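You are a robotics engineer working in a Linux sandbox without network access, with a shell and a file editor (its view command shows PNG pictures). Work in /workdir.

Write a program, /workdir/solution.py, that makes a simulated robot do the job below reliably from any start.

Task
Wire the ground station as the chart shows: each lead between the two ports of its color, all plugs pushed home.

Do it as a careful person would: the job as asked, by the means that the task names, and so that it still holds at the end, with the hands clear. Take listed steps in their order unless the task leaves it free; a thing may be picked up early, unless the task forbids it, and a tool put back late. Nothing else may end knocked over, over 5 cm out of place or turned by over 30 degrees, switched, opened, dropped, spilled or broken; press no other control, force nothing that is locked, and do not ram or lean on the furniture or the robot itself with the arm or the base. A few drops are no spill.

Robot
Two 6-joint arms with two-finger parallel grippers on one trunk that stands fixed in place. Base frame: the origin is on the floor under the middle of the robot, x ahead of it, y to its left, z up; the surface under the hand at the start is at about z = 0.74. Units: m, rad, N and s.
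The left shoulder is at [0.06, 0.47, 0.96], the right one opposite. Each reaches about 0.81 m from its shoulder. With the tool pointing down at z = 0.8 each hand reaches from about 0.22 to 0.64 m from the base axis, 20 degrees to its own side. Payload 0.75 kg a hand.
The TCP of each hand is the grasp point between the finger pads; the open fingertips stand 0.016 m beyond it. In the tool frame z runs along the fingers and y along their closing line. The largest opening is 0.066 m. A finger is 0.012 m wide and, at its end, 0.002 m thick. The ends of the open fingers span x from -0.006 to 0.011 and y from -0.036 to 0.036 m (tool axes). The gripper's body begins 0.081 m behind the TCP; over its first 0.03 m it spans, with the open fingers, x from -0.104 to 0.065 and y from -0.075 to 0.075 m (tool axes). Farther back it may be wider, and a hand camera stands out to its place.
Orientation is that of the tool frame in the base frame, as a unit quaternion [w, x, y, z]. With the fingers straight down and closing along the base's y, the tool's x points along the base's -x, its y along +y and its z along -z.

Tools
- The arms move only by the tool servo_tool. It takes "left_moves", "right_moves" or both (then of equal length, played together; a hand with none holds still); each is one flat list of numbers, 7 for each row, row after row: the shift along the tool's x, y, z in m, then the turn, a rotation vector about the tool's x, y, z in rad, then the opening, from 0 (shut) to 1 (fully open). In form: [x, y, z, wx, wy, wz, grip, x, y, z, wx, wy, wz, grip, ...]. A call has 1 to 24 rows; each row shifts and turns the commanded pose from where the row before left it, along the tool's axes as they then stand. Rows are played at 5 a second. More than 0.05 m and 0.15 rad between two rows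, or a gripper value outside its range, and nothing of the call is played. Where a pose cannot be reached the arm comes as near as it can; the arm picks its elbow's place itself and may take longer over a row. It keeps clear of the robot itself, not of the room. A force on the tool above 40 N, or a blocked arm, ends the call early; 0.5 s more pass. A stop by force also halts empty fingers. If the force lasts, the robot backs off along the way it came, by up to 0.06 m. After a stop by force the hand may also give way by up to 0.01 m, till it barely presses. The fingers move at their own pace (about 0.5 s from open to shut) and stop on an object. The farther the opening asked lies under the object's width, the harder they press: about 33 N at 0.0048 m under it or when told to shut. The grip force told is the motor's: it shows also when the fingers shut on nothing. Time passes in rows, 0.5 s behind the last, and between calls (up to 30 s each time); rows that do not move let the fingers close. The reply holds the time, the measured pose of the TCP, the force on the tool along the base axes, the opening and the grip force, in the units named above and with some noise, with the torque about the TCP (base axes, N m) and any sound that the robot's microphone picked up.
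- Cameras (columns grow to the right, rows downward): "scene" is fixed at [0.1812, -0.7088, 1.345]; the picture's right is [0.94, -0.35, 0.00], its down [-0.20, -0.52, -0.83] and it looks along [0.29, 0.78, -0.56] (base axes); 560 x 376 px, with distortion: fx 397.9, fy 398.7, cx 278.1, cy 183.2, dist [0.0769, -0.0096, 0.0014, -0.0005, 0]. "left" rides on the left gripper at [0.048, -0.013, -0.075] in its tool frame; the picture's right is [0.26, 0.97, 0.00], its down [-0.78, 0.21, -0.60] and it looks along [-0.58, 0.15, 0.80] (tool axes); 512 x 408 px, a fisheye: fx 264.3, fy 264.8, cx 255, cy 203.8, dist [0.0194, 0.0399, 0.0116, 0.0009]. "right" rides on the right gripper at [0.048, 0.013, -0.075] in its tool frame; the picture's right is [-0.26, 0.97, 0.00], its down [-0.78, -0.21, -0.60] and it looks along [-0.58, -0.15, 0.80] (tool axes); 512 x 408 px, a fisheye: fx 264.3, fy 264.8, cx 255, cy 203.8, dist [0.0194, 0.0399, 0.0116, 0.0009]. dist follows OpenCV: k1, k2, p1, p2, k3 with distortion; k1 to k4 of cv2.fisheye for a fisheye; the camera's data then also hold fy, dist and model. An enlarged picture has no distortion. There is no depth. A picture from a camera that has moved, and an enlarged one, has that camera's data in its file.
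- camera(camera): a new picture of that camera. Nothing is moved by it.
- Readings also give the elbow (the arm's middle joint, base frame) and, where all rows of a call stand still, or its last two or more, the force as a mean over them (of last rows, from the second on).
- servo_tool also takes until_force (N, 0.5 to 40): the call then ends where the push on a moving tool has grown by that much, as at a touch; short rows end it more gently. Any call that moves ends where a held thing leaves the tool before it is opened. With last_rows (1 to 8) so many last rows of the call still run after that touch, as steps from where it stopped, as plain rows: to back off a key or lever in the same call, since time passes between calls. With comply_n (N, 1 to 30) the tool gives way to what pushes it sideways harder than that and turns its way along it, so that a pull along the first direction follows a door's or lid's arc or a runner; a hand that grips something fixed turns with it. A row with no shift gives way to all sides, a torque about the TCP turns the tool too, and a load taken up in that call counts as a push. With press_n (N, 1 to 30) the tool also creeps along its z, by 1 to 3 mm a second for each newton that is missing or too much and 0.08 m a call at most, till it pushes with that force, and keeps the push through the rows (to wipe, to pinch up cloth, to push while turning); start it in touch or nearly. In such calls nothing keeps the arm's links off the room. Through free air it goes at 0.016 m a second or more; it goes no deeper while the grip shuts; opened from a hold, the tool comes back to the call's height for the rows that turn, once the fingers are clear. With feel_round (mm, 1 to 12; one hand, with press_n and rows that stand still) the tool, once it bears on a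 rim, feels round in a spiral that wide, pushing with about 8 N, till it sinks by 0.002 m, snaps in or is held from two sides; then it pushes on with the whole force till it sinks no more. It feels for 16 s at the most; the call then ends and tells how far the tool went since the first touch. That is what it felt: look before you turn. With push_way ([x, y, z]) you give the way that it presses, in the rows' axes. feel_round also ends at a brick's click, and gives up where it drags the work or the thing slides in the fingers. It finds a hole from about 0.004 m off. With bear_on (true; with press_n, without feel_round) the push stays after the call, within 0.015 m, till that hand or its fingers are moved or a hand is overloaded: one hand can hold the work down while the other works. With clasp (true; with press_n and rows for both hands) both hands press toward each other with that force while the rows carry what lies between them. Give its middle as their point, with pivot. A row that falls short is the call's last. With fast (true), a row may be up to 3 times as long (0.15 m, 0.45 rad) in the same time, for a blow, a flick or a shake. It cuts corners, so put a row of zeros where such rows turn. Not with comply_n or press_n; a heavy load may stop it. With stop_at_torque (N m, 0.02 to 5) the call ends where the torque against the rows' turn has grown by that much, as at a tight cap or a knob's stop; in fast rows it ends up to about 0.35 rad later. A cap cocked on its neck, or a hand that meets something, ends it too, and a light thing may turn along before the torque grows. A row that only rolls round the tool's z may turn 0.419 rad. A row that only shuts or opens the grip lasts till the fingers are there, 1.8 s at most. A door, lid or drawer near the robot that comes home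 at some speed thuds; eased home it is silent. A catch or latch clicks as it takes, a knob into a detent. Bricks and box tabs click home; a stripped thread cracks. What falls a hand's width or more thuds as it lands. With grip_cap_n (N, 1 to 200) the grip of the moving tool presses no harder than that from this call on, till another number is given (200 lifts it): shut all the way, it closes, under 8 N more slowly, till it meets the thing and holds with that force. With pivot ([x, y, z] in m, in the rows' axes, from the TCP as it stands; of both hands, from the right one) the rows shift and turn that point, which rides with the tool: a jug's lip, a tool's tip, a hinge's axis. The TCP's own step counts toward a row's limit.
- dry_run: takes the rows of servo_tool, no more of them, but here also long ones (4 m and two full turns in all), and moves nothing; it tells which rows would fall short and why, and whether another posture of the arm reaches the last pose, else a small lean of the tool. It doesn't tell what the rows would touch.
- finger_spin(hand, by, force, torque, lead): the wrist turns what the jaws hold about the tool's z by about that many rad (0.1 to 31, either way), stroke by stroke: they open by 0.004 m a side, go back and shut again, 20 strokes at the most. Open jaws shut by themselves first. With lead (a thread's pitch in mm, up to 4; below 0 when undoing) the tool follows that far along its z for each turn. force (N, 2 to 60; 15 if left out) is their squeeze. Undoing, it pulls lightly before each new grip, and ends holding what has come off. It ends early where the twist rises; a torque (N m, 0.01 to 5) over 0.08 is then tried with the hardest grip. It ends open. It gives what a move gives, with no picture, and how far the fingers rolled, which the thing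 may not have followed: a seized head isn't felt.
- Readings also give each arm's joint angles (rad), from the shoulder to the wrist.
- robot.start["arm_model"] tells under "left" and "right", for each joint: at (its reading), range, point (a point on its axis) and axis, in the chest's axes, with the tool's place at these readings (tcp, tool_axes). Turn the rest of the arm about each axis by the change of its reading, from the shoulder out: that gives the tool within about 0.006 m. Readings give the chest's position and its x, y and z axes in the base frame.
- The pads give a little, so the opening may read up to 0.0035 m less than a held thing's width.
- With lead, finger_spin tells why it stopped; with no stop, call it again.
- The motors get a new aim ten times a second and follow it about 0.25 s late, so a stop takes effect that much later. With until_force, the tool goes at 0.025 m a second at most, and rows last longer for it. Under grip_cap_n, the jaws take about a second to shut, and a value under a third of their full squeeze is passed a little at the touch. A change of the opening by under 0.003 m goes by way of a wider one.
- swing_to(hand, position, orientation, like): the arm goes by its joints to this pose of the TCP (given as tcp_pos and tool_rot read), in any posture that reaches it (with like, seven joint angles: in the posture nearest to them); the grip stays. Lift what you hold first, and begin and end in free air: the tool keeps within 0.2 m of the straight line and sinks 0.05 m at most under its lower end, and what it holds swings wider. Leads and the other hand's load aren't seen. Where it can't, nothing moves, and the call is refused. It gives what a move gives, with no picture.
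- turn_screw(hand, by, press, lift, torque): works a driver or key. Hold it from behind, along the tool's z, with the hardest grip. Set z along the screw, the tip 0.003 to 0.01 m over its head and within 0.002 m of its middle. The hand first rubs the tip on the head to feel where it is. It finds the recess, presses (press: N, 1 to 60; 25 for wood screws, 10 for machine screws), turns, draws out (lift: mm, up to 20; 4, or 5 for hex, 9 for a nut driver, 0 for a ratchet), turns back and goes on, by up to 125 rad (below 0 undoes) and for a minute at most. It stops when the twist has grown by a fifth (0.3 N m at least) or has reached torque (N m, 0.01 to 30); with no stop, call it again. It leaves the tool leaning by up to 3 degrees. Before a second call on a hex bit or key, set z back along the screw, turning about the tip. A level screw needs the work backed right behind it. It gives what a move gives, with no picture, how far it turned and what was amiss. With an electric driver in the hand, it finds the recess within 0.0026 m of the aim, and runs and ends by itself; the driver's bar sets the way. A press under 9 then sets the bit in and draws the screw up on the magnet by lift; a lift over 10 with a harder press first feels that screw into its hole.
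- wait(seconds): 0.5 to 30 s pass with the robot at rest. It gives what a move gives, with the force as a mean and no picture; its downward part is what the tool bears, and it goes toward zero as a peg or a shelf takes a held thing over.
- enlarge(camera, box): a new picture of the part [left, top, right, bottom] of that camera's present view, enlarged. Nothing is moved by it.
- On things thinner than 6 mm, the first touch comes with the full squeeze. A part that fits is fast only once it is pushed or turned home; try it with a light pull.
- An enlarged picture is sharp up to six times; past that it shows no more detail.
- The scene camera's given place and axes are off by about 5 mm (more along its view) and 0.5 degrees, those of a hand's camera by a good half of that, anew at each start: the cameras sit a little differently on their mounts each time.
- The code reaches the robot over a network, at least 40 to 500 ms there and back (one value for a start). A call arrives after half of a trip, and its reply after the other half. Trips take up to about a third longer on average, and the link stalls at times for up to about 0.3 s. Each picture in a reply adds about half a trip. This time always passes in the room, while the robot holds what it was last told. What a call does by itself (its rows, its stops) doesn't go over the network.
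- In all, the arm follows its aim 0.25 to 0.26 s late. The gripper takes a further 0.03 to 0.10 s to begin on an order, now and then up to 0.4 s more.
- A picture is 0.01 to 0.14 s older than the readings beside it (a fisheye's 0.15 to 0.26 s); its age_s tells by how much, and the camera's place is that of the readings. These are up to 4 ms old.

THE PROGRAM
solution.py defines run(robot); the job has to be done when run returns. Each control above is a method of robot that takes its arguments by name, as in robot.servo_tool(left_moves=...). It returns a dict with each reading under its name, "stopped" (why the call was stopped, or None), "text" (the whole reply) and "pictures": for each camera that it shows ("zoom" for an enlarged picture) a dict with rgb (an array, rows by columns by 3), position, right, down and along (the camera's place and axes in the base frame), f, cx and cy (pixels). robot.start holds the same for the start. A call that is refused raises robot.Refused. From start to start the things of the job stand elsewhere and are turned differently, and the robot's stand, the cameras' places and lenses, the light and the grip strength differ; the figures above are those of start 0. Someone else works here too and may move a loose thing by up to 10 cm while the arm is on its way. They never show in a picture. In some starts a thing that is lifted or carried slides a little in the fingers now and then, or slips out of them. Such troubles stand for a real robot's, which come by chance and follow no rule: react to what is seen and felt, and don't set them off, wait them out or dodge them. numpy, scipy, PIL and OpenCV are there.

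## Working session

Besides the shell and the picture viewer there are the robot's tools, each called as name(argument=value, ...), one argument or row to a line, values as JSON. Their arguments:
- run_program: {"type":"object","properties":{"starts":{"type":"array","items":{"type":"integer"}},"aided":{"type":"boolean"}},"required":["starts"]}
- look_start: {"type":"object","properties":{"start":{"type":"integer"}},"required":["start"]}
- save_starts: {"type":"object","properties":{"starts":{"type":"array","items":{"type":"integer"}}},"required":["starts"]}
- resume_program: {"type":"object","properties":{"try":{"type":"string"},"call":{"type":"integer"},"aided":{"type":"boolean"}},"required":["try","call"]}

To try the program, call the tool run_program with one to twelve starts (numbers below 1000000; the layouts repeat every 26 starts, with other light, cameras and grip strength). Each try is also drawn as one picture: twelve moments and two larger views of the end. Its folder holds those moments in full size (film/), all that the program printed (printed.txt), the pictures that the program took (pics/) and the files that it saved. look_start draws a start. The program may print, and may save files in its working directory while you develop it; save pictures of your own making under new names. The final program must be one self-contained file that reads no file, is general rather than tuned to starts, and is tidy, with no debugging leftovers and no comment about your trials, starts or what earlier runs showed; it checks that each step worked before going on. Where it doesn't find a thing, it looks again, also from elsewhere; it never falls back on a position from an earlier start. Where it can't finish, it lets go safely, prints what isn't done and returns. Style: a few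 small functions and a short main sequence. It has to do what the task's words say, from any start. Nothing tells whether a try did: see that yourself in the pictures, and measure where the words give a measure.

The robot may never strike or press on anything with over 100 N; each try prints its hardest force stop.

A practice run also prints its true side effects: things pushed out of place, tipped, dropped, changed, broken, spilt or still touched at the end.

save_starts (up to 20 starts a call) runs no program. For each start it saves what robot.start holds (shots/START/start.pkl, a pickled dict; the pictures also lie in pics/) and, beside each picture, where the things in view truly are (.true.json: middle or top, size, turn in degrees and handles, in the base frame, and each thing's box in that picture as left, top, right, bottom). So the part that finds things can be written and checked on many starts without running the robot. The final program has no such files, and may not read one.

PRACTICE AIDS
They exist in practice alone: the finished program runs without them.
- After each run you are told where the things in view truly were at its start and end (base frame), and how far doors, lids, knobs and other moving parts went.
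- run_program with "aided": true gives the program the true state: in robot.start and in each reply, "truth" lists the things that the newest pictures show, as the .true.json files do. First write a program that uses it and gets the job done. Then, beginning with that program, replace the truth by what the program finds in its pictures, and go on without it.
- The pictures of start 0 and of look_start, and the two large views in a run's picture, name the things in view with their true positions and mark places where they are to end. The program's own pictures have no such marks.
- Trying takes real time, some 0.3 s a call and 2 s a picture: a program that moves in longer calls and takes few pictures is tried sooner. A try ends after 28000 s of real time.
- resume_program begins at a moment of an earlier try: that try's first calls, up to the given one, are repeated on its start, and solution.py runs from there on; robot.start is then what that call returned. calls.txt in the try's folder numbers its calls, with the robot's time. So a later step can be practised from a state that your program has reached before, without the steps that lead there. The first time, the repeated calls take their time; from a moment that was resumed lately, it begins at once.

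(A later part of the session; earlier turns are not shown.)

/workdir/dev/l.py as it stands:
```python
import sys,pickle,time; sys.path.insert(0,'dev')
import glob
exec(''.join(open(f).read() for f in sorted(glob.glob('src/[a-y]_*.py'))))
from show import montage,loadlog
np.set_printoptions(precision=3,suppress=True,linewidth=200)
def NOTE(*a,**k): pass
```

```bash
cd /workdir && cat src/c_face.py src/d_leads.py
```

```text
# ---------------------------------------------------------------- the boxes

def face_marks(box):
    """The marks on a box's front as (word or hole radius, offset to the right, offset down)."""
    marks = [(box, 0.0, NAME_DROP)]
    for (label, colour), right in zip(CHART[box], (-PORT_SPACING / 2, PORT_SPACING / 2)):
        marks += [(label, right, -LABEL_RISE), (HOLE_RADIUS[colour], right, 0.0)]
    return marks


def mark_pattern(box, mark, step):
    """How bright a mark is against the face around it, on a grid of the given step."""
    fine = 0.0001
    if isinstance(mark, str):
        ink = cv2.putText(np.zeros((200, 1000), np.uint8), mark, (30, 150), cv2.FONT_HERSHEY_SIMPLEX, 5, 1, 22)
        left, top, width, height = cv2.boundingRect(ink)
        size = np.rint(np.divide(WORD_SIZE[mark], fine)).astype(int)
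        pattern = cv2.resize(ink[top:top + height, left:left + width].astype(np.float32), size)
        pattern *= 1 if box == "MONITOR" else -1
    else:
        cells = np.arange(-round(mark / fine) - 6, round(mark / fine) + 7) * fine
        radius = np.hypot(*np.meshgrid(cells, cells))
        rim, hole = (radius > mark) & (radius < mark + 0.0006), radius <= mark
        pattern = np.float32(rim if box == "MONITOR" else 0.3 * rim - hole)
    pattern = cv2.GaussianBlur(np.pad(pattern, 20), (0, 0), 0.4 * step / fine)
    size = np.array(pattern.shape[::-1])
    cells = 2 * (size * fine / step // 2).astype(int) + 1
    shift = (cells - 1) / 2 - (size - 1) / 2 * fine / step
    return cv2.warpAffine(pattern, np.c_[np.eye(2) * fine / step, shift], cells)


def face_pattern(box, step):
    pattern = np.zeros((2 * round(0.036 / step) + 1, 2 * round(0.049 / step) + 1), np.float32)
    for mark, right, down in face_marks(box):
        part = mark_pattern(box, mark, step)
        shift = (np.subtract(pattern.shape, part.shape) / 2)[::-1] + np.divide((right, down), step)
        pattern += cv2.warpAffine(part, np.c_[np.eye(2), shift], pattern.shape[::-1])
    return pattern


def relief(brightness, fine, coarse):
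    """The details of a picture between two sizes, in cells."""
    return cv2.GaussianBlur(brightness, (0, 0), fine) - cv2.GaussianBlur(brightness, (0, 0), coarse)


def best_match(brightness, points, pattern):
    """The score and the middle point of the place that looks most like the pattern."""
    scores = cv2.matchTemplate(brightness, pattern, cv2.TM_CCOEFF_NORMED)
    _, score, _, (column, row) = cv2.minMaxLoc(scores)
    return score, points[row + len(pattern) // 2, column + pattern.shape[1] // 2]


def spot_faces(view, nearest=0.14):
    """For each box, the score and the rough middle of the best match of its front in the view."""
    step, found = 0.001, {box: (0.0, None) for box in CHART}
    patterns = {box: relief(face_pattern(box, step), 1, 4) for box in CHART}
    for ahead in np.geomspace(nearest, 2.7 * nearest, 26):
        for lean in (-0.07, 0, 0.07):
            middle = np.array([view.place[0] + ahead, view.place[1], DESK + PORT_HEIGHT])
            flat, points = view.flatten(middle, turn(lean * X) @ -Y, turn(lean * X) @ -Z, (0.14, 0.07), step)
            details = relief(flat.max(2), 1, 4)
            for box, pattern in patterns.items():
                found[box] = max(found[box], best_match(details, points, pattern), key=lambda match: match[0])
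    return found


def find_mark(view, box, mark, expected, skew, reach):
    """The score and the place of one mark, sought on the face within reach of where it is expected."""
    step = 0.0002
    pattern = mark_pattern(box, mark, step)
    flat, points = view.flatten(expected, skew @ -Y, skew @ -Z, np.array(pattern.shape[::-1]) * step / 2 + reach, step)
    return best_match(cv2.GaussianBlur(flat.max(2), (0, 0), 1), points, pattern)


def fit_face(view, box, middle):
    """A score, and the middle and the skew of a box's front as this view has them. A finger may hide one mark."""
    marks = face_marks(box)
    offsets = np.array([(0, -right, -down) for _, right, down in marks])
    pose = np.r_[middle, 0, 0, 0]

    def places(pose):
        return pose[:3] + offsets @ turn(pose[3:]).T

    for reach in (0.007, 0.004, 0.002):
        scores, seen = zip(*(find_mark(view, box, mark, place, turn(pose[3:]), reach)
                             for (mark, _, _), place in zip(marks, places(pose))))
        seen = view.pixels(np.array(seen))
        pose = least_squares(lambda p: np.r_[(view.pixels(places(p)) - seen).ravel(), 5 * p[3:]], pose, loss="soft_l1").x
    return sorted(scores)[1], pose[:3], turn(pose[3:])

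# ---------------------------------------------------------------- the leads

@dataclass
class Spot:
    """A place to take hold of a lead: a plug's body, with the way that it points, or a bit of cable."""
    colour: str
    centre: np.ndarray
    axis: np.ndarray
    seen_in: object = None


def colour_mask(rgb, colour):
    hue, saturation, value = cv2.split(cv2.cvtColor(rgb, cv2.COLOR_RGB2HSV))
    middle, spread, least = TINT[colour]
    return np.uint8((np.abs((hue - middle + 180) % 360 - 180) < spread) & (saturation > least) & (value > 0.12))


def white_balance(view):
    """The gains that give the desk, which fills the near side of the view, the colour WOOD."""
    near = view.rgb[:len(view.rgb) // 3].reshape(-1, 3)
    wood = near[(near[:, 0] > 0.3) & (near[:, 0] < 0.98) & (near[:, 0] > 1.2 * near[:, 2])]
    return WOOD / np.median(wood / wood[:, 1:2], axis=0) if len(wood) > 500 else 1.0


def disc(diameter):
    return cv2.getStructuringElement(cv2.MORPH_ELLIPSE, (diameter, diameter))


def long_axis(points):
    return np.linalg.svd(points - points.mean(0), full_matrices=False)[2][0]


class DeskMap:
    """What a view shows of the leads that lie on a patch of the desk."""
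    STEP = 0.001

    def __init__(self, view, middle, half_size):
        self.view = view
        rgb, self.points = view.flatten(np.r_[middle[:2], DESK + BODY_RADIUS], X, Y, half_size, self.STEP)
        where = view.pixels(self.points)
        inside = ((where > 0) & (where < np.array(view.rgb.shape[1::-1]) - 1)).all(2)
        inside[[0, -1]] = inside[:, [0, -1]] = False
        self.masks = {colour: colour_mask(rgb, colour) & inside for colour in TINT}
        self.others = {colour: sum(self.masks.values()) - mask for colour, mask in self.masks.items()}
        self.brightness = rgb.max(2)

    def around(self, layer, spot, along, across):
        """The cells of a layer within a rectangle that is given in a spot's own axes."""
        u, v = np.meshgrid(np.arange(*along, self.STEP), np.arange(*across, self.STEP))
        places = spot.centre + u[..., None] * spot.axis + v[..., None] * np.cross(Z, spot.axis)
        cells = np.float32((places - self.points[0, 0])[..., :2] / self.STEP)
        return cv2.remap(np.float32(layer), cells, None, cv2.INTER_LINEAR, borderMode=cv2.BORDER_REPLICATE)

    def crowded(self, spot, half_width=0.018):
        """Whether another lead lies where the fingers would come down."""
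        return self.around(self.others[spot.colour], spot, (-0.016, 0.012), (-half_width, half_width)).sum() > 30

    def rear_score(self, spot):
        """How clearly a dark boot, with the cable behind it, follows on the rear of a body."""
        body = np.median(self.around(self.brightness, spot, (-0.008, 0.008), (-0.004, 0.004)))
        boot = np.percentile(self.around(self.brightness, spot, (-0.026, -0.014), (-0.005, 0.005)), 15)
        cable = self.around(self.masks[spot.colour], spot, (-0.045, -0.028), (-0.016, 0.016)).max(0).mean()
        return (1 - boot / body) * min(1, 0.25 + 2 * cable)

    def plugs(self, colour):
        """The plugs of one colour, also where another cable runs across them."""
        mask = self.masks[colour]
        crossed = cv2.morphologyEx(mask, cv2.MORPH_CLOSE, disc(11)) & cv2.dilate(self.others[colour], disc(5))
        bodies = cv2.morphologyEx(cv2.morphologyEx(mask | crossed, cv2.MORPH_CLOSE, disc(3)), cv2.MORPH_OPEN, disc(9))
        count, labels = cv2.connectedComponents(bodies)
        blobs = [self.points[labels == label] for label in range(1, count)]
        plugs = [max((Spot(colour, blob.mean(0), way * long_axis(blob), self) for way in (1, -1)), key=self.rear_score)
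                 for blob in blobs if 170 < len(blob) < 900]
        return [plug for plug in plugs if self.rear_score(plug) > 0.42]

    def cable(self, colour, near):
        """Bits of a lead's cable, those nearest to a point first."""
        mask = self.masks[colour]
        thick = cv2.dilate(cv2.morphologyEx(mask, cv2.MORPH_OPEN, disc(9)), disc(25))
        points = self.points[mask > thick]
        for point in points[np.argsort(distance(points, near))][::20]:
            bit = points[distance(points, point) < 0.012]
            if len(bit) > 40 and distance(bit.mean(0), point) < 0.004:
                yield Spot(colour, bit.mean(0), long_axis(bit), self)


def body_edges(plug, eye):
    """Points on the edges of a plug's colour as seen from the eye, and at each the way out of that colour."""
    side = unit(np.cross(plug.axis, eye - plug.centre))
    angles, half = np.linspace(0, np.pi, 15)[:, None], plug.axis * (BODY_LENGTH / 2 - BEVEL)
    arc = np.cos(angles) * side + np.sin(angles) * np.cross(side, plug.axis)
    flank, sides = np.linspace(-0.8, 0.8, 6)[:, None] * half, np.tile(side, (6, 1))
    ways = np.r_[arc, -arc, sides, -sides]
    body = np.r_[np.tile(half, (15, 1)), np.tile(-half, (15, 1)), flank, flank] + 0.99 * BODY_RADIUS * ways
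    boot = BOOT_RADIUS * arc[1:-1] - plug.axis * BODY_LENGTH / 2
    return plug.centre + np.r_[body, boot], np.r_[ways, -arc[1:-1]]


def fit_edges(view, guess):
    """Moves a guessed plug onto the edges in the picture. Returns the share of its outline that fits, and the plug."""
    millimetre = view.focal[0] * 0.001 / distance(guess.centre, view.place)
    tint = np.log(view.rgb + 0.04) @ np.float32(CHROMA[guess.colour])
    side = unit(np.cross(Z, guess.axis))

    def changed(change):
        twist = turn(change[3] * side + change[4] * np.cross(guess.axis, side))
        return Spot(guess.colour, guess.centre + change[:3], twist @ guess.axis)

    def contrast(points, ways, width):
        smooth = cv2.GaussianBlur(tint, (0, 0), 600 * width * millimetre)
        inner, outer = (cv2.remap(smooth, np.float32(view.pixels(points + sign * width * ways)), None, cv2.INTER_LINEAR)
                        for sign in (-1, 1))
        return inner - outer

    points, ways = body_edges(guess, view.place)
    steps = np.arange(-0.014, 0.0141, 0.001)
    shifts = np.array([a * view.axes[0] + b * view.axes[1] for a in steps for b in steps])
    scores = np.clip(contrast(points + shifts[:, None], ways, 0.001), -0.2, 0.5).sum(1)
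    change = np.r_[shifts[scores.argmax()], 0, 0]
    for reach in (0.003, 0.002, 0.0012, 0.0006):
        points, ways = body_edges(changed(change), view.place)
        tried = points + np.linspace(-reach, reach, 41)[:, None, None] * ways
        strength = contrast(tried, ways, max(reach / 6, 0.0002))
        edges, weights = view.pixels(tried[strength.argmax(0), range(len(points))]), np.clip(strength.max(0) / 0.25, 0, 1)
        outward = view.pixels(points + 0.001 * ways) - view.pixels(points)
        outward /= np.linalg.norm(outward, axis=1, keepdims=True) * millimetre

        def gaps(change):
            return ((view.pixels(body_edges(changed(change), view.place)[0]) - edges) * outward).sum(1)

        change += least_squares(lambda step: np.r_[weights * gaps(change + step), (change + step) * (30, 30, 30, 1, 1)],
                                np.zeros(5), loss="cauchy", f_scale=250 * reach, x_scale=(0.01, 0.01, 0.01, 0.5, 0.5)).x
    QUALITY[:] = [np.mean((weights > 0.5) & (np.abs(gaps(change)) < 0.35)), edges, weights]
    return np.mean((weights > 0.5) & (np.abs(gaps(change)) < 0.35)), changed(change)


def fit_body(view, guess):
    """The plug that fits the picture best near a guess; None if there is none."""
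    best = 0.5, None
    for nearer, slope in ((0, 0), (0.15, 0), (0.1, 0.25), (-0.12, 0), (0, -0.2)):
        start = Spot(guess.colour, guess.centre + nearer * (view.place - guess.centre), unit(guess.axis + slope * Z))
        best = max(best, fit_edges(view, start), key=lambda fit: fit[0])
        if best[0] > 0.7:
            break
    QUALITY[0] = best[0]
    return best[1]


QUALITY = []
```

```bash
cd /workdir && cat src/e_arm.py src/z_hook.py
```

```text
# ---------------------------------------------------------------- the arms

def find_fingertip(view, pos, rot, side, near):
    """The score and the apparent place of an open finger's rear corner. The finger near the camera looks steeper."""
    inner, outer = (0.32, 0.35) if near else (0.65, 0.235)
    outward, back = np.meshgrid(*[np.arange(-70, 71) * 0.0002] * 2)
    finger = (outward > np.maximum(0, inner * (-back - 0.01))) & (back < -outer * outward)
    flat, points = view.flatten(pos + rot @ (FINGERTIP * (1, side, 1)), side * rot[:, 1], rot[:, 0], (0.025, 0.025), 0.0002)
    return best_match(relief(np.log(flat.max(2) + 0.05), 2, 8), points, relief(np.float32(~finger), 3, 8))


class Arm:
    """One arm. Its joints stick, so it keeps track of its command and of how far each joint trails it."""

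    def __init__(self, robot, side):
        self.robot, self.side, self.sign = robot, side, 1 if side == "left" else -1
        self.model = robot.start["arm_model"][side]
        self.shoulder = np.add(robot.start["chest position"], self.model["point"][1])
        self.read(robot.start)
        self.aim, self.opening = (self.pos, self.rot), WIDE
        self.trail = np.outer((-1, 1), (0.005, 0.011, 0.006, 0.006, 0.006, 0.005))
        self.lens = View(robot.start["pictures"][side])
        self.mount = self.rot.T @ (self.lens.place - self.pos), self.lens.axes @ self.rot
        self.balance, self.mount_error = white_balance(self.lens), np.zeros(3)

    def read(self, reply):
        self.pos = np.array(reply[self.side + "_tcp_pos"])
        self.rot = Rotation.from_quat(np.roll(reply[self.side + "_tool_rot"], -1)).as_matrix()
        self.joints = np.array(reply[self.side + "_joint angles"])
        self.width = reply[self.side + "_width"]
        self.heard = reply["text"]

    def reaches(self, pos, rot):
        """Whether the pose lies well within the arm's length and the wrist's range, with the wrist bent."""
        wrist = pos - 0.2 * rot[:, 2] - self.shoulder
        length = np.linalg.norm(wrist)
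        if not 0.2 < length < 0.58:
            return False
        dip = np.arccos(length / 0.606) - np.arcsin(wrist[2] / length)
        forearm = Rotation.from_euler("ZY", [np.arctan2(wrist[1], wrist[0]), dip + np.pi / 2]).as_matrix()
        swivel, bend, spin = np.abs(Rotation.from_matrix(forearm.T @ rot).as_euler("ZYZ"))
        return swivel < 1.8 and 0.3 < bend < 2.1 and spin < 2.95

    def jacobian(self):
        rot, shift, joints = np.eye(3), np.zeros(3), []
        for angle, at, axis, point in zip(self.joints, *(self.model[name] for name in ("at", "axis", "point"))):
            if any(axis):
                axis, point = rot @ axis, rot @ point + shift
                joints.append((axis, point))
                step = turn(axis * (angle - at))
                rot, shift = step @ rot, step @ (shift - point) + point
        tcp = rot @ self.model["tcp"] + shift
        return np.array([[*np.cross(axis, tcp - point), *axis] for axis, point in joints]).T

    def joint_gap(self, pos, rot):
        """How far each joint has to go to bring the tool to a nearby pose."""
        return np.linalg.lstsq(self.jacobian(), np.r_[pos - self.pos, turn_between(self.rot, rot)], rcond=0.01)[0]

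    def call(self, tool, **arguments):
        try:
            return getattr(self.robot, tool)(**arguments)
        except self.robot.Refused as refusal:
            raise Trouble(f"the robot refused {tool}: {refusal}")

    def play(self, poses):
        for first in range(0, len(poses), 24):
            part, rows = poses[first:first + 24], []
            for (last_pos, last_rot), (pos, rot) in zip([self.aim] + part, part):
                rows += [*last_rot.T @ (pos - last_pos), *last_rot.T @ turn_between(last_rot, rot), self.opening / WIDE]
            reply = self.call("servo_tool", **{self.side + "_moves": [float(number) for number in rows]})
            self.read(reply)
            self.aim = part[-1]
            if reply["stopped"] or "out of reach" in reply["text"]:
                self.aim = self.pos, self.rot
                raise Trouble(f"the {self.side} arm did not get through: {reply['stopped'] or 'out of reach'}")

    def path(self, pos, rot, step):
        """Poses along a straight line. In a wide turn the fingers point farther down, which keeps the wrist bent."""
        start, first, last = self.aim[0], angles_of(self.aim[1]), angles_of(rot)
        dip = np.array([0, 0, min(first[2], last[2], abs(last[0] - first[0]) / 5)])
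        count = int(max(distance(pos, start) / step, (np.abs(last - first) + 2 * dip).sum() / 7)) + 1
        return [(start + (pos - start) * part, attitude(*first + (last - first) * part - dip * np.sin(np.pi * part)))
                for part in np.arange(1, count + 1) / count]

    def move(self, pos, rot=None, step=0.035):
        self.play(self.path(np.array(pos), self.aim[1] if rot is None else rot, step))

    def grip(self, opening):
        self.opening = opening
        self.play([self.aim])

    def nudge(self, pos, rot, learn=True):
        """Goes to a nearby pose, commanding each joint as far beyond it as that joint will trail."""
        gap, joints = self.joint_gap(pos, rot), np.arange(6)
        way, moving = np.int8(gap > 0), np.abs(gap) > (0.0004, 0.0004, 0.0005, 0.002, 0.0015, 0.004)
        trail = np.where(moving, self.trail[way, joints], self.trail.mean(0))
        beyond = self.jacobian() @ trail
        self.move(pos + beyond[:3], turn(beyond[3:]) @ rot, step=0.008)
        if learn:
            surprise = (self.joint_gap(*self.aim) - trail) * moving
            self.trail += 0.4 * surprise
            self.trail[way, joints] += 0.4 * surprise

    def settle(self, pos, rot, within):
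        for _ in range(5):
            self.nudge(pos, rot)
            if distance(self.pos, pos) < within:
                break
            if np.linalg.norm(turn_between(self.rot, rot)) < 0.015:
                rot = self.rot

    def look(self, point=None, half_width=None):
        """A picture with the hand at rest: the whole view, or a part around a point, enlarged."""
        self.play([self.aim])
        if point is None:
            picture = self.call("camera", camera=self.side)["pictures"][self.side]
        else:
            self.lens.place, self.lens.axes = self.pos + self.rot @ (self.mount[0] + self.mount_error), self.mount[1] @ self.rot.T
            middle = np.clip(self.lens.pixels(point), half_width, np.array(self.lens.rgb.shape[1::-1]) - half_width)
            box = [int(edge) for edge in (*middle - half_width, *middle + half_width)]
            picture = self.call("enlarge", camera=self.side, box=box)["pictures"]["zoom"]
        return View(picture, self.balance, self.rot @ self.mount_error)

    def calibrate(self):
        """Finds how far the camera sits off its mount, from where the open fingertips show in its picture."""
        for x, y in ((0.29, 0.2), (0.27, 0.1), (0.33, 0.28)):
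            self.move((x, y * self.sign, DESK + 0.2), attitude(0, 0, 0))
            view = self.look()
            scores, tips = zip(*(find_fingertip(view, self.pos, self.rot, side, side != self.sign) for side in (1, -1)))
            NOTE('tips', scores=np.array(scores) * 100)
            if min(scores) > 0.55:
                towards = self.rot.T @ (np.mean(tips, axis=0) - view.place) * WIDE / distance(*tips)
                self.mount_error = FINGERTIP * (1, 0, 1) - towards - self.rot.T @ (view.place - self.pos)
                NOTE('mount', error=self.mount_error * 1000)
                return

    def park(self):
        self.move(self.aim[0] + 0.02 * Z + max(0, DESK + 0.1 - self.aim[0][2]) * Z)
        self.move(np.array([min(self.aim[0][0], 0.36), self.aim[0][1], DESK + 0.18]))
        self.opening = WIDE
        self.move(np.array([0.29, 0.3 * self.sign, DESK + 0.23]), attitude(0, 0, 0))
        if distance(self.pos, self.aim[0]) > 0.01:
            NOTE('resync', off=(self.pos - self.aim[0]) * 1000)
            self.aim = self.pos, self.rot



# ======================================================== development hooks
import pickle, sys, traceback
np.set_printoptions(precision=3, suppress=True, linewidth=200)
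LOG, STATE = [], dict(calls=0, reply=None, moved=None, arm=None)
def fmt(v):
    if isinstance(v, np.ndarray): return '[' + ' '.join(f'{x:.3f}' if np.abs(v).max() < 0.8 and np.abs(v).max() > 0.2 and len(v) == 3 and abs(v[2] - 0.76) < 0.06 else f'{x:.1f}' for x in v) + ']'
    return f'{v:.2f}' if isinstance(v, float) else str(v)
def true_plug(colour, pos):
    t = [t for t in (STATE['reply'].get('truth') or []) if t['name'] == colour + ' plug']
    return min(t, key=lambda t: distance(np.array(t['centre']), pos), default=None)
def NOTE(tag, **k):
    extra = ''
    if tag in ('before', 'in', 'felt', 'push'):
        a, r = STATE['arm'], STATE['moved']; t = true_plug(k.pop('colour'), a.pos)
        extra = f" F{fmt(np.array(r[a.side + '_wrist_force']))} w{a.width * 1000:.1f} {r.get('heard') or ''}" + (f" true {t['centre']} {t['yaw']} {t['tilt']}" if t else '')
        if tag == 'felt': extra += ' | ' + ' '.join(l for l in r['text'].split('\n') if ':' not in l or 'stop' in l or 'fe' in l[:3])[:300]
    print(f"{STATE['calls']:4d}", tag, ' '.join(f'{n}={fmt(v)}' for n, v in k.items()) + extra)
class Proxy:
    def __init__(self, robot): self._r = robot; self.start = robot.start; self.Refused = robot.Refused
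    def __getattr__(self, name):
        f = getattr(self._r, name)
        def call(**k):
            r = f(**k); STATE['calls'] += 1; STATE['time'] = r.get('time'); STATE['reply'] = r
            if name == 'servo_tool': STATE['moved'] = r
            else: STATE['pic'] = next(iter(r['pictures'].values()))
            return r
        return call
_look = Arm.look
def look(self, *a):
    v = _look(self, *a); STATE['arm'] = self
    LOG.append(dict(tag=sys._getframe(1).f_code.co_name, call=STATE['calls'], side=self.side, pic=STATE['pic'], balance=self.balance, truth=STATE['reply'].get('truth'), pos=self.pos, rot=self.rot, width=self.width, shift=self.rot @ self.mount_error))
    return v
Arm.look = look
_fit = fit_body
def fit_body(view, guess):
    p = _fit(view, guess); a = STATE['arm']; t = true_plug(guess.colour, guess.centre)
    LOG[-1].update(guess=(guess.colour, guess.centre, guess.axis), fit=p and (p.centre, p.axis))
    if p:
        B = np.array([FORWARD, Y, UP]) @ a.rot.T; ax = B @ p.axis
        NOTE('  fit', q=float(QUALITY[0]), tool=B @ (p.centre - a.pos - a.rot @ HELD) * 1000, yaw_pitch=np.degrees(ax[1:]), w=a.width * 1000, true=t and (t['centre'], t['yaw'], t['tilt']))
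    else: NOTE('  fit failed', q=float(QUALITY[0]))
    return p
_run = run
def run(robot):
    try: _run(Proxy(robot))
    except Exception: traceback.print_exc(file=sys.stdout)
    finally:
        for e in LOG: e['pic'] = dict(e['pic'], rgb=None, png=cv2.imencode('.png', e['pic']['rgb'])[1])
        pickle.dump(LOG, open('log.pkl', 'wb'))
```

```bash
cd /workdir && cat src/f_work.py
```

```text
# ---------------------------------------------------------------- the work

@dataclass
class Port:
    box: str
    label: str
    colour: str
    place: np.ndarray
    views: dict = field(default_factory=dict)  # for each arm that reaches it: place, skew and attitude, as that arm has them
    seat: tuple = None  # while a plug is in: the arm that put it there, with a pose from which it shows
    tries: int = 0
    failures: int = 0  # since the lead was last moved
    tugs: int = 0


def find_boxes(arms):
    """The rough middle of each box's front, from views along the desk."""
    best = {box: (0.0, None) for box in CHART}
    for x, rise, first in ((0.34, 0.14, 0.3), (0.3, 0.12, 0.36), (0.36, 0.16, 0.33)):
        for arm in arms:
            for y in np.arange(first, -0.01, -0.12) * arm.sign:
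                arm.move((x, y, DESK + rise), attitude(0, 0, 20))
                found = spot_faces(arm.look(np.array([x + 0.2, y, DESK + PORT_HEIGHT]), 130))
                best = {box: max(best[box], found[box], key=lambda match: match[0]) for box in CHART}
            arm.park()
        if all(score > 0.55 for score, _ in best.values()):
            break
    return {box: middle for box, (score, middle) in best.items() if score > 0.5}


def measure_box(arm, box, middle, rot):
    """The middle and the skew of a box's front, as the arm has them where it will line a plug up."""
    for back, aside in ((0.11, 0), (0.13, 0), (0.12, 0.015), (0.12, -0.015)):
        arm.move((middle[0] - back, middle[1] + aside, DESK + 0.08), rot)
        score, rough = spot_faces(arm.look(middle, 110))[box]
        if score > 0.45:
            arm.move(rough - 0.055 * X - rot @ HELD * (0, 1, 1), rot, step=0.02)
            view = arm.look(rough, 135)
            score, seen, skew = fit_face(view, box, spot_faces(view, 0.11)[box][1])
            NOTE('box', box=box, arm=arm.side, score=score, seen=seen, rough=(seen - rough) * 1000, skew=np.degrees(turn_between(np.eye(3), skew)))
            place = arm.pos + skew.T @ (seen - arm.pos)
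            arm.move(arm.aim[0] + (-0.05, 0, 0.02))
            if score > 0.6:
                return place, skew
    return None


def survey(arms):
    """All ports, each measured by the arms that can plug into it."""
    boxes = find_boxes(arms)
    offsets = (Y * PORT_SPACING / 2, -Y * PORT_SPACING / 2)
    ports = {box: [Port(box, *marking, middle + offset) for marking, offset in zip(CHART[box], offsets)]
             for box, middle in boxes.items()}
    for arm in arms:
        for box, middle in sorted(boxes.items(), key=lambda item: -arm.sign * item[1][1]):
            rot = attitude(0, arm.sign * np.interp(arm.sign * middle[1], (-0.01, 0.12, 0.18, 0.33), (-20, 0, 0, 15)))
            in_reach = [arm.reaches(port.place - BODY_LENGTH / 2 * X - rot @ HELD, rot) for port in ports[box]]
            measured = measure_box(arm, box, middle, rot) if any(in_reach) else None
            for port, offset, reached in zip(ports[box], offsets, in_reach):
                if measured and reached:
                    port.place = measured[0] + offset
                    port.views[arm] = port.place, measured[1], rot
        arm.park()
    return [port for pair in ports.values() for port in pair if port.views]


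def look_over(arms, ports, shift):
    """For each arm, maps of its side of the desk."""
    (front, middle, _), desks = np.mean([port.place for port in ports], axis=0), {arm: [] for arm in arms}
    for arm in arms:
        for x, y, pitch in ((0.29, 0.25, 0), (0.35, 0.27, 15), (0.31, 0.08, 5)):
            outward = np.clip(middle * arm.sign + y + shift[1], -0.02, 0.4)
            arm.move((x + shift[0], outward * arm.sign, DESK + 0.23 + shift[2]), attitude(0, 0, pitch))
            desks[arm].append(DeskMap(arm.look(), np.array([front - 0.17, arm.pos[1]]), (0.21, 0.24)))
        arm.park()
    return desks


def lies_loose(spot, ports):
    """Whether a spot lies before the boxes, and is not the image of a plug that is already in."""
    camera = spot.seen_in.view.place
    seated = np.array([port.place - back * X for port in ports if port.seat and port.colour == spot.colour
                       for back in (0.013, 0.05)]).reshape(-1, 3)
    images = camera + (seated - camera) * (camera[2] - spot.centre[2]) / (camera[2] - seated[:, 2:])
    return spot.centre[0] < ports[0].place[0] + 0.025 and all(distance(images, spot.centre) > 0.04)


def loose_plugs(desks, ports):
    """The plugs that are still to go in, each from the view that was nearest to it."""
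    found = [plug for desk in sum(desks.values(), []) for colour in TINT for plug in desk.plugs(colour)
             if port_for(plug, ports) and lies_loose(plug, ports)]
    plugs = []
    for plug in sorted(found, key=lambda plug: distance(plug.centre, plug.seen_in.view.place)):
        if all(other.colour != plug.colour or distance(other.centre, plug.centre) > 0.06 for other in plugs):
            plugs.append(plug)
    return plugs


def cable_ends(desks, ports):
    """For each lead whose plug does not show, the bit of its cable that lies farthest from its ports."""
    for colour in {port.colour for port in ports if not port.seat}:
        anchor = max((port for port in ports if port.colour == colour), key=lambda port: bool(port.seat)).place
        bits = [bit for desk in sum(desks.values(), []) for bit in desk.cable(colour, anchor)
                if bit.centre[0] < anchor[0] - 0.01 and distance(bit.centre, anchor) < CABLE_LENGTH + 0.08]
        if bits:
            yield max(bits, key=lambda bit: distance(bit.centre, anchor))


def clear_of_boxes(points, ports):
    tall = [port.place[1] for port in ports if port.box == "MONITOR"]
    heights = np.where((np.abs(points[:, 1:2] - tall) < 0.075).any(1), TALL_BOX, LOW_BOX)
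    front = min(ports, key=lambda port: abs(port.place[1] - points[0, 1])).place[0]
    return all((points[:, 0] < front - 0.012) | (points[:, 2] > DESK + heights))


def grasp_attitude(arm, spot, ports, most_slant):
    """How the arm can take hold of a spot, slanted to it as little as the boxes and its reach allow; None if it cannot."""
    heading, slope = np.degrees([np.arctan2(spot.axis[1], spot.axis[0]), np.arcsin(spot.axis[2])])
    if any(port.seat and distance(port.place - 0.02 * X, spot.centre) < 0.075 for port in ports):
        return None
    for slant in sorted(np.arange(-most_slant, most_slant + 1, 10), key=abs):
        rot = attitude(heading + slant, 0, PITCH + np.clip(slope, -12, 12))
        pos = spot.centre - rot @ HELD
        if abs(heading + slant) < 135 and clear_of_boxes(pos + CORNERS @ rot.T, ports) and arm.reaches(pos, rot):
            return rot
    return None


def hover(arm, spot, rot, locate):
    """Brings the hand over a spot, and finds the spot and how to take it anew in the view from there."""
    for _ in range(3):
        arm.opening = NARROW + 0.014 * np.linalg.norm(np.cross(spot.axis, rot @ FORWARD))
        pos = spot.centre - rot @ HELD
        arm.move(pos - 0.1 * rot[:, 2] if arm.reaches(pos - 0.1 * rot[:, 2], rot) else pos + 0.06 * Z, rot)
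        nearer, rot = locate(DeskMap(arm.look(), spot.centre, (0.14, 0.14)), spot)
        if rot is None:
            break
        if distance(nearer.centre, spot.centre) < 0.04:
            return nearer, rot
        spot = nearer
    raise Trouble(f"the {spot.colour} lead did not lie to hand where it had been seen")


def close_on(arm, spot, rot):
    """Lowers the fingers on both sides of a spot till their tips rest on the desk, shuts them and lifts it."""
    pos, up = spot.centre - rot @ HELD, rot @ UP
    arm.opening = NARROW + 0.014 * np.linalg.norm(np.cross(spot.axis, rot @ FORWARD))
    arm.settle(pos + 0.012 * up, rot, 0.0012)
    arm.nudge(pos + 0.004 * up, rot, learn=False)
    lag = arm.pos - arm.aim[0]
    for _ in range(12):
        arm.move(arm.aim[0] - 0.002 * up)
        NOTE('  down', at=np.array([FORWARD, Y, UP]) @ rot.T @ (arm.pos - pos) * 1000, turn=np.degrees(turn_between(rot, arm.rot)), F=np.array(STATE['moved'][arm.side + '_wrist_force']))
        if (arm.pos - arm.aim[0] - lag) @ up > 0.0035:
            break
    arm.grip(0)
    arm.grip(0)
    NOTE(' shut', at=np.array([FORWARD, Y, UP]) @ rot.T @ (arm.pos - pos) * 1000, slant=float(np.degrees(np.arcsin(np.cross(spot.axis, rot @ FORWARD)[2]))), w=arm.width * 1000)
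    arm.move(arm.aim[0] + 0.04 * up - 0.015 * rot @ FORWARD, step=0.015)
    if arm.width < 0.0008:
        raise Trouble(f"the fingers missed the {spot.colour} lead")


def held_plug(arm, colour, view=None):
    """The plug in the fingers, as the hand's camera has it."""
    guess = Spot(colour, arm.pos + arm.rot @ HELD, arm.rot @ FORWARD)
    plug = fit_body(view or arm.look(guess.centre, 60), guess) if 0.008 < arm.width < 0.015 else None
    if plug is None or distance(plug.centre, guess.centre) > 0.015:
        raise Trouble(f"the {colour} plug is not in the fingers")
    ahead, aside, above = np.array([FORWARD, Y, UP]) @ arm.rot.T @ (plug.centre - guess.centre)
    if not (-0.007 < ahead < 0.007 and above > -0.004 and plug.axis @ guess.axis > np.cos(np.radians(15))):
        raise Trouble(f"the {colour} plug sits badly in the fingers")
    return plug


def pick_up(arm, plug, ports):
    def locate(desk, plug):
        nearer = min(desk.plugs(plug.colour), key=lambda other: distance(other.centre, plug.centre), default=None)
        return nearer, nearer and grasp_attitude(arm, nearer, ports, 40)

    plug, rot = hover(arm, plug, grasp_attitude(arm, plug, ports, 40), locate)
    arm.move(plug.centre - rot @ HELD + 0.032 * rot @ UP, rot)
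    for attempt in range(4):
        nearer = fit_body(arm.look(plug.centre, 70), plug)
        rot = nearer and grasp_attitude(arm, nearer, ports, 40)
        if rot is None:
            raise Trouble(f"from close by, the {plug.colour} plug did not lie to hand")
        agreed, plug = attempt and distance(nearer.centre, plug.centre) < 0.005, nearer
        if agreed:
            break
        arm.settle(plug.centre - rot @ HELD + 0.016 * rot @ UP, rot, 0.002)
    close_on(arm, plug, rot)
    held_plug(arm, plug.colour)


def line_up(arm, port, rot):
    """Holds the plug before its port. Returns the tool's pose for the pin to touch the hole, pointing straight in."""
    place, skew, _ = port.views[arm]
    pin = BODY_LENGTH / 2 + PIN_LENGTH[port.colour]
    goal = place - pin * X - rot @ HELD
    for attempt in range(5):
        viewpoint = goal - (0.018 + 0.002 * attempt) * X - 0.004 * arm.sign * rot[:, 1]
        arm.move(viewpoint - 0.01 * X, rot)
        arm.settle(viewpoint, rot, 0.002)
        view = arm.look(arm.pos + arm.rot @ (HELD + 0.012 * FORWARD), 60)
        plug = held_plug(arm, port.colour, view)
        score, hole = find_mark(view, port.box, HOLE_RADIUS[port.colour], arm.pos + skew @ (place - arm.pos), skew, 0.008)
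        if score > 0.55:
            place = arm.pos + skew.T @ (hole - arm.pos)
        correction = turn(np.cross(plug.axis, skew @ X))
        rot, goal = correction @ arm.rot, place - skew.T @ correction @ (plug.centre + pin * plug.axis - arm.pos)
        NOTE('line', score=score, turn=np.degrees(turn_between(arm.rot, rot)), off=(goal - 0.018 * X - 0.004 * arm.sign * rot[:, 1] - arm.pos) * 1000, hole=(place - port.views[arm][0]) * 1000)
        if score > 0.55 and plug.axis @ skew @ X > np.cos(np.radians(2.5)) and distance(goal - 0.02 * X, arm.pos) < 0.01:
            return goal, rot
    raise Trouble(f"the port {port.box} {port.label} did not show in front of the plug")


def push_home(arm, goal, rot, colour):
    """Feeds the pin into the hole in short steps and pushes on. Tells whether the plug snapped in."""
    for short in (0.011, 0.008, 0.005, 0.002):
        arm.nudge(goal - short * X, rot)
        NOTE('before', err=(arm.pos - goal) * 1000, colour=colour)
    line, lag = goal, arm.aim[0][0] - arm.pos[0]
    while True:
        depth, lead = arm.pos[0] - goal[0], arm.aim[0][0] - arm.pos[0] - lag
        snapped, inside = "snap" in arm.heard, depth > 0.004
        if not snapped and (lead > (0.018 if inside else 0.008) or depth > PIN_LENGTH[colour] + 0.009):
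            return False
        line = (line + arm.pos) / 2 if inside else line
        sideways = np.clip(0.7 * (line - arm.pos), -0.0012, 0.0012) * (0, 1, 1)
        arm.play([(arm.aim[0] + 0.0025 * X + sideways, turn(0.7 * turn_between(arm.rot, rot)) @ arm.aim[1])])
        NOTE('push', err=(arm.pos - goal) * 1000, lead=(arm.aim[0][0] - arm.pos[0] - lag) * 1000, colour=colour)
        if snapped:
            return True


def is_seated(port):
    """Whether the plug shows home in its port."""
    arm, pos, rot = port.seat
    body = port.views[arm][0] - BODY_LENGTH / 2 * X
    for shift in (0 * X, 0.01 * Z, -0.01 * X):
        arm.move(pos + shift, rot, step=0.015)
        plug = fit_body(arm.look(body, 60), Spot(port.colour, body, X))
        off = plug and port.views[arm][1].T @ (plug.centre - arm.pos) - (body - arm.pos)
        NOTE('seated', port=port.box + port.label, off=plug and off * 1000)
        if plug and off[0] > -0.005 and np.linalg.norm(off) < 0.01:
            return True
    return False


def plug_in(arm, port):
    """Carries the held plug to its port and pushes it home. After a miss it backs off, looks again and aims a little aside."""
    place, _, rot = port.views[arm]
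    arm.move((min(arm.aim[0][0], place[0] - 0.11), arm.aim[0][1], CARRY_HEIGHT))
    arm.move((place[0] - 0.11, place[1], CARRY_HEIGHT), rot)
    for offset in (0 * Z, 0 * Z, -Z, Z, Y, -Y):
        goal, rot = line_up(arm, port, rot)
        if push_home(arm, goal + 0.002 * offset, rot, port.colour):
            arm.move(arm.pos, arm.rot)
            arm.grip(NARROW)
            port.seat = arm, arm.pos + 0.035 * arm.rot @ UP - 0.012 * X, arm.rot
            if is_seated(port):
                return
            port.seat = None
            break
        arm.move(goal - 0.02 * X, rot, step=0.008)
    raise Trouble(f"the {port.colour} plug did not snap into {port.box} {port.label}")


def check_all(arms, ports):
    """Looks at every plug once more, and counts a port as free if its plug has come out."""
    for arm in arms:
        arm.opening = NARROW
        for port in ports:
            if port.seat and port.seat[0] is arm:
                before = port.seat[1] + (-0.05, 0, 0.02)
                arm.move(before, port.seat[2])
                port.seat = port.seat if is_seated(port) else None
                arm.move(before)
        arm.park()


def holds(arm, desk, near, ports, most_slant):
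    """The free bits of a lead's cable that the arm can take, nearest to a spot first, each with its attitude."""
    for bit in desk.cable(near.colour, near.centre):
        for way in sorted((1, -1), key=lambda way: -way * bit.axis @ near.axis):
            spot = Spot(bit.colour, bit.centre, way * bit.axis, desk)
            rot = None if desk.crowded(spot, 0.02) else grasp_attitude(arm, spot, ports, most_slant)
            if rot is not None:
                yield spot, rot


def drag_cost(desks, plug, port, ports, spot, end):
    """How poor a choice it is to drag a spot of the cable to this end, with the plug trailing behind."""
    length, way = distance(spot.centre, plug.centre), unit(plug.centre - end)
    slack = [max(distance(spot.centre, other.place), CABLE_LENGTH - 1.2 * length) - distance(end, other.place)
             for other in ports if other.seat and other.colour == plug.colour]
    if distance(end, plug.centre) < length + 0.05 or min(slack, default=0) < 0:
        return np.inf
    drawn = Spot(plug.colour, end + (length + 0.015) * way, way)
    cost = length + distance(end, spot.centre) + 3 * max(0, drawn.centre[0] - (port.place[0] - 0.11))
    cost += 0.3 * any(desk.crowded(drawn, 0.025) for desk in sum(desks.values(), []))
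    if arm_for(drawn, port, ports, 0) is None:
        cost += 1 + 4 * distance(drawn.centre, port.place - 0.17 * X)
    return cost


def plan_tug(desks, plug, port, ports):
    """The arm, the bit of cable, the attitude and the end of a drag that brings a plug to hand; None if there is none."""
    ends = [np.array([x, y, plug.centre[2]]) for x, y in product(np.arange(0.26, 0.43, 0.04), np.arange(-0.36, 0.37, 0.04))]
    plans = []
    for arm in desks:
        for desk in desks[arm]:
            usable = (hold for hold in holds(arm, desk, plug, ports, 40)
                      if distance(hold[0].centre, plug.centre) > 0.045 + 0.02 * (port.tugs % 3))
            for spot, rot in islice(usable, 0, 12, 5):
                slant = np.linalg.norm(np.cross(spot.axis, rot @ FORWARD))
                plans += [(drag_cost(desks, plug, port, ports, spot, end) + 0.15 * slant, arm, spot, rot, end)
                          for end in ends if arm.reaches(end - rot @ HELD, rot)]
    cost, *plan = min(plans, key=lambda plan: plan[0], default=[np.inf])
    NOTE('plan', cost=float(cost), n=len(plans))
    return plan if cost < np.inf else None


def tug(arm, spot, rot, end, ports):
    """Takes a lead by its cable and drags it along the desk."""
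    def locate(desk, spot):
        return next(holds(arm, desk, spot, ports, 50), (None, None))

    spot, rot = hover(arm, spot, rot, locate)
    for height in (0.032, 0.018):
        arm.move(spot.centre - rot @ HELD + height * Z, rot)
        spot, rot = locate(DeskMap(arm.look(), spot.centre, (0.05, 0.05)), spot)
        if rot is None:
            raise Trouble("from close by, the cable did not lie to hand")
    close_on(arm, Spot(spot.colour, spot.centre + 0.004 * rot @ FORWARD, spot.axis), rot)
    arm.move((*(end - rot @ HELD)[:2], DESK + 0.045), step=0.015)
    NOTE('dragged', w=arm.width * 1000)


def withdraw(arm, ports):
    """Lays down whatever the fingers hold, clear of the boxes, and parks the arm."""
    for _ in range(3):
        try:
            if arm.opening == 0 and arm.width > 0.0008:
                clear = min(arm.pos[0], ports[0].place[0] - 0.11)
                arm.move((clear, *arm.pos[1:]), arm.rot, step=0.015)
                arm.nudge(np.array([clear, arm.pos[1], DESK + 0.027]), attitude(angles_of(arm.rot)[0], 0), learn=False)
            arm.grip(arm.opening or NARROW)
            return arm.park()
        except Trouble as trouble:
            print(trouble)
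            arm.opening = NARROW


def port_for(plug, ports):
    """Of the free ports of a plug's colour, the one toward which it lies."""
    free = [port for port in ports if port.colour == plug.colour and not port.seat]
    return min(free, key=lambda port: abs(port.place - plug.centre - 0.15 * plug.axis)[1], default=None)


def arm_for(plug, port, ports, most_slant=20):
    """The arm that reaches the port and can take the plug most squarely; None if there is none."""
    arms = sorted(port.views, key=lambda arm: distance(arm.shoulder, plug.centre))
    return next((arm for slant in range(0, most_slant + 1, 10) for arm in arms
                 if grasp_attitude(arm, plug, ports, slant) is not None), None)


def urgency(plug, ports):
    """Plugs near the boxes come first, before cables hang over them. One that its other end will draw along can wait."""
    port = port_for(plug, ports)
    drawn_along = arm_for(plug, port, ports) is None and any(
        other is not port and other.colour == plug.colour and not other.seat
        and distance(other.place, plug.centre) > CABLE_LENGTH + 0.08 for other in ports)
    waits = 0.15 * (drawn_along and plug.centre[0] < port.place[0] - 0.09) + 0.04 * plug.seen_in.crowded(plug)
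    return plug.centre[0] - waits + (0.15 - 0.04 * port.tries if port.tries else 0)


def handle(desks, plug, ports, in_sight):
    """Plugs a plug in, or draws it to a better place if it cannot be picked up where it lies."""
    port = port_for(plug, ports)
    arm = arm_for(plug, port, ports) if in_sight else None
    awkward = arm is None or port.failures > 1 or (plug.seen_in.crowded(plug) and port.tugs < 2)
    NOTE('handle', colour=plug.colour, at=plug.centre, port=port.box + port.label, arm=arm and arm.side, awkward=awkward, crowded=plug.seen_in.crowded(plug))
    drag = plan_tug(desks, plug, port, ports) if awkward else None
    port.tries += 1
    try:
        if drag:
            arm, port.failures, port.tugs = drag[0], 0, port.tugs + 1
            NOTE('tug', arm=arm.side, at=drag[1].centre, angles=angles_of(drag[2]), end=drag[3])
            tug(*drag, ports)
        elif arm:
            pick_up(arm, plug, ports)
            plug_in(arm, port)
    except Trouble as trouble:
        print(trouble)
        port.failures += 1
    if arm:
        withdraw(arm, ports)


def wire(arms, ports):
    """Looks at the desk and deals with the most urgent plug, till all plugs are seen to be home."""
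    misses = 0
    for _ in range(MOST_ROUNDS):
        desks = look_over(arms, ports, LOOK_SHIFTS[misses % len(LOOK_SHIFTS)])
        plugs = loose_plugs(desks, ports)
        misses = 0 if plugs else misses + 1
        if plugs:
            handle(desks, max(plugs, key=lambda plug: urgency(plug, ports)), ports, in_sight=True)
        elif misses % len(LOOK_SHIFTS) == 0:
            for end in islice(cable_ends(desks, ports), 1):
                handle(desks, end, ports, in_sight=False)
        if all(port.seat for port in ports):
            check_all(arms, ports)
        if all(port.seat for port in ports):
            return


def run(robot):
    arms, ports = [Arm(robot, side) for side in ("left", "right")], []
    try:
        for arm in arms:
            arm.calibrate()
            arm.park()
        ports = survey(arms)
        if ports:
            wire(arms, ports)
    except Trouble as trouble:
        print(trouble)
        for arm in arms:
            withdraw(arm, ports)
    done = {(port.box, port.label) for port in ports if port.seat}
    missing = [f"{box} {label}" for box in CHART for label, _ in CHART[box] if (box, label) not in done]
    print("Not plugged in: " + ", ".join(missing) if missing else "All eight plugs are home.")
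```

```bash
cd /workdir && ls runs | tail -30; cat dev/s.sh; cat dev/sub.py; cat dev/t1.py; cat dev/t2.py
```

```text
002_start1
004_start0
005_start0
006_start0
007_start0
008_start0
009_start1
009_start10
009_start18
009_start5
010_start0
010_start1
010_start18
010_start20
011_start0
012_start0
013_start0
014_start0
015_start8
016_start0
016_start13
017_start10
017_start13
017_start18
017_start5
018_start8
019_start8
#!/bin/bash
# compact summary of a run
grep -vE '^ *[0-9]+ (  down|before|tips|  fit q|box|mount|seated|plan)' runs/$1/printed.txt | awk '/ push /{last=$0; if(index($0,"snap")) {print $0; last=""; skip=1} else if(skip){last=""}; next} {if(last!="")print last; last=""; skip=0; print}' | cut -c1-140
def sub(f,a,b):
    f='src/'+f+'.py'; s=open(f).read(); assert s.count(a)==1,(f,a,s.count(a)); open(f,'w').write(s.replace(a,b))
def func(f,name,new,indent=''):
    """replace a whole def"""
    import re
    f='src/'+f+'.py'; s=open(f).read()
    m=re.search(r'^'+indent+r'def '+name+r'\(.*?\n(?=\n+'+(indent and '(?:'+indent+r'|)')+r'\S|\Z)',s,re.S|re.M); assert m,name
    open(f,'w').write(s[:m.start()]+new.lstrip('\n')+s[m.end():])
# offline: which arm / slant / tug for each true plug; view poses reachable
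exec(open('dev/l.py').read())
import json
class R: pass
def setup(s):
    r=R(); r.start=pickle.load(open(f'shots/{s}/start.pkl','rb')); arms=[Arm(r,x) for x in ('left','right')]
    T={}; off=0
    for c in ('scene','left','right'):
        for t in json.load(open(f'shots/{s}/pics/000_{c}.true.json'))['things']:
            if t['name']=='peg block': off=t['centre'][1]-0.415
            if 'plug' in t['name']: T[(t['name'].split()[0],'L' if t['centre'][1]>0.03 else 'R')]=t
    ports=[]
    for box,y in zip(CHART,(0.24,0.085,-0.07,-0.24)):
        for m,d in zip(CHART[box],(0.03,-0.03)):
            p=Port(box,*m,np.array([0.53,y+off+d,0.78]))
            for arm in arms:
                rot = attitude(0, arm.sign * np.interp(arm.sign * (y+off), (-0.01, 0.12, 0.18, 0.33), (-20, 0, 0, 15)))
                if arm.reaches(p.place - BODY_LENGTH / 2 * X - rot @ HELD, rot): p.views[arm]=(p.place,np.eye(3),rot)
            ports.append(p)
    return arms,ports,T,off
if __name__=='__main__':
  for s in range(26):
    arms,ports,T,off=setup(s); row=f'{s:2d} {off:+.2f} '+' '.join(''.join(a.side[0] for a in p.views).ljust(2) for p in ports)+' | '
    for c in ('red','blue','yellow','green'):
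        for k in 'LR':
            t=T.get((c,k))
            if not t: row+='   ?   '; continue
            h=np.radians(t['yaw']-90); ax=np.array([np.cos(h),np.sin(h),0]); 
            ax*=np.sign(ax[1])*(1 if k=='L' else -1)
            pl=Spot(c,np.array(t['centre']),ax); port=port_for(pl,ports); a=arm_for(pl,port,ports)
            if a is None: row+=f' {c[0]}{k}:tug'
            else:
                rot=grasp_attitude(a,pl,ports,40); sl=np.degrees(np.arcsin(np.cross(ax,rot@FORWARD)[2])); pos=pl.centre-rot@HELD
                row+=f" {c[0]}{k}:{a.side[0]}{abs(sl)/10:.0f}{' ' if a.reaches(pos-0.1*rot[:,2],rot) else '!' if a.reaches(pos+0.06*Z,rot) else '#'}"
    print(row)
  from r1 import ik
  for sh in LOOK_SHIFTS:
    for m in (-0.1,0,0.1):
        print(sh,m,[ (lambda d,e:(round(d,2),e.round(1).tolist()))(*ik(1,np.array((x+sh[0],np.clip(m+y+sh[1],-0.02,0.4),DESK+0.23+sh[2])),attitude(0,0,p))) for x,y,p in ((0.29, 0.25, 0), (0.35, 0.27, 15), (0.31, 0.08, 5))])
exec(open('dev/t1.py').read().split("if __name__")[0])
def NOTE(*a,**k): print(a,k)
def desks_of(run,lo,hi,arms,tag='loose_plugs'):
    D={a:[] for a in arms}
    for e in loadlog(run):
        if e['tag'] in ('loose_plugs','look_over') and lo<=e['call']<=hi:
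            D[arms[e['side']=='right']].append(DeskMap(View(e['pic'],e['balance'],e['shift']),np.array([0.36,e['pos'][1]]),(0.21,0.24)))
    return D
if __name__=='__main__':
  for s,run,lo,hi in ((13,'016_start13',580,602),(0,'016_start0',78,100)):
    arms,ports,T,off=setup(s); D=desks_of(run,lo,hi,arms)
    if s==13:
        for p in ports: p.seat=None if p.box+p.label=='POWERA' else 1
    t=time.time(); P=loose_plugs(D,ports); print(time.time()-t)
    for pl in P:
        port=port_for(pl,ports); a=arm_for(pl,port,ports)
        print(pl.colour,pl.centre,pl.axis,port.box,port.label,a and a.side,round(urgency(pl,ports),3),pl.seen_in.crowded(pl))
        if a is None:
            t=time.time(); d=plan_tug(D,pl,port,ports); print('   ',d and (d[0].side,d[1].centre,d[1].axis,angles_of(d[2]),d[3]),time.time()-t)
    t=time.time(); print([(b.colour,b.centre) for b in cable_ends(D,ports)],time.time()-t)
```

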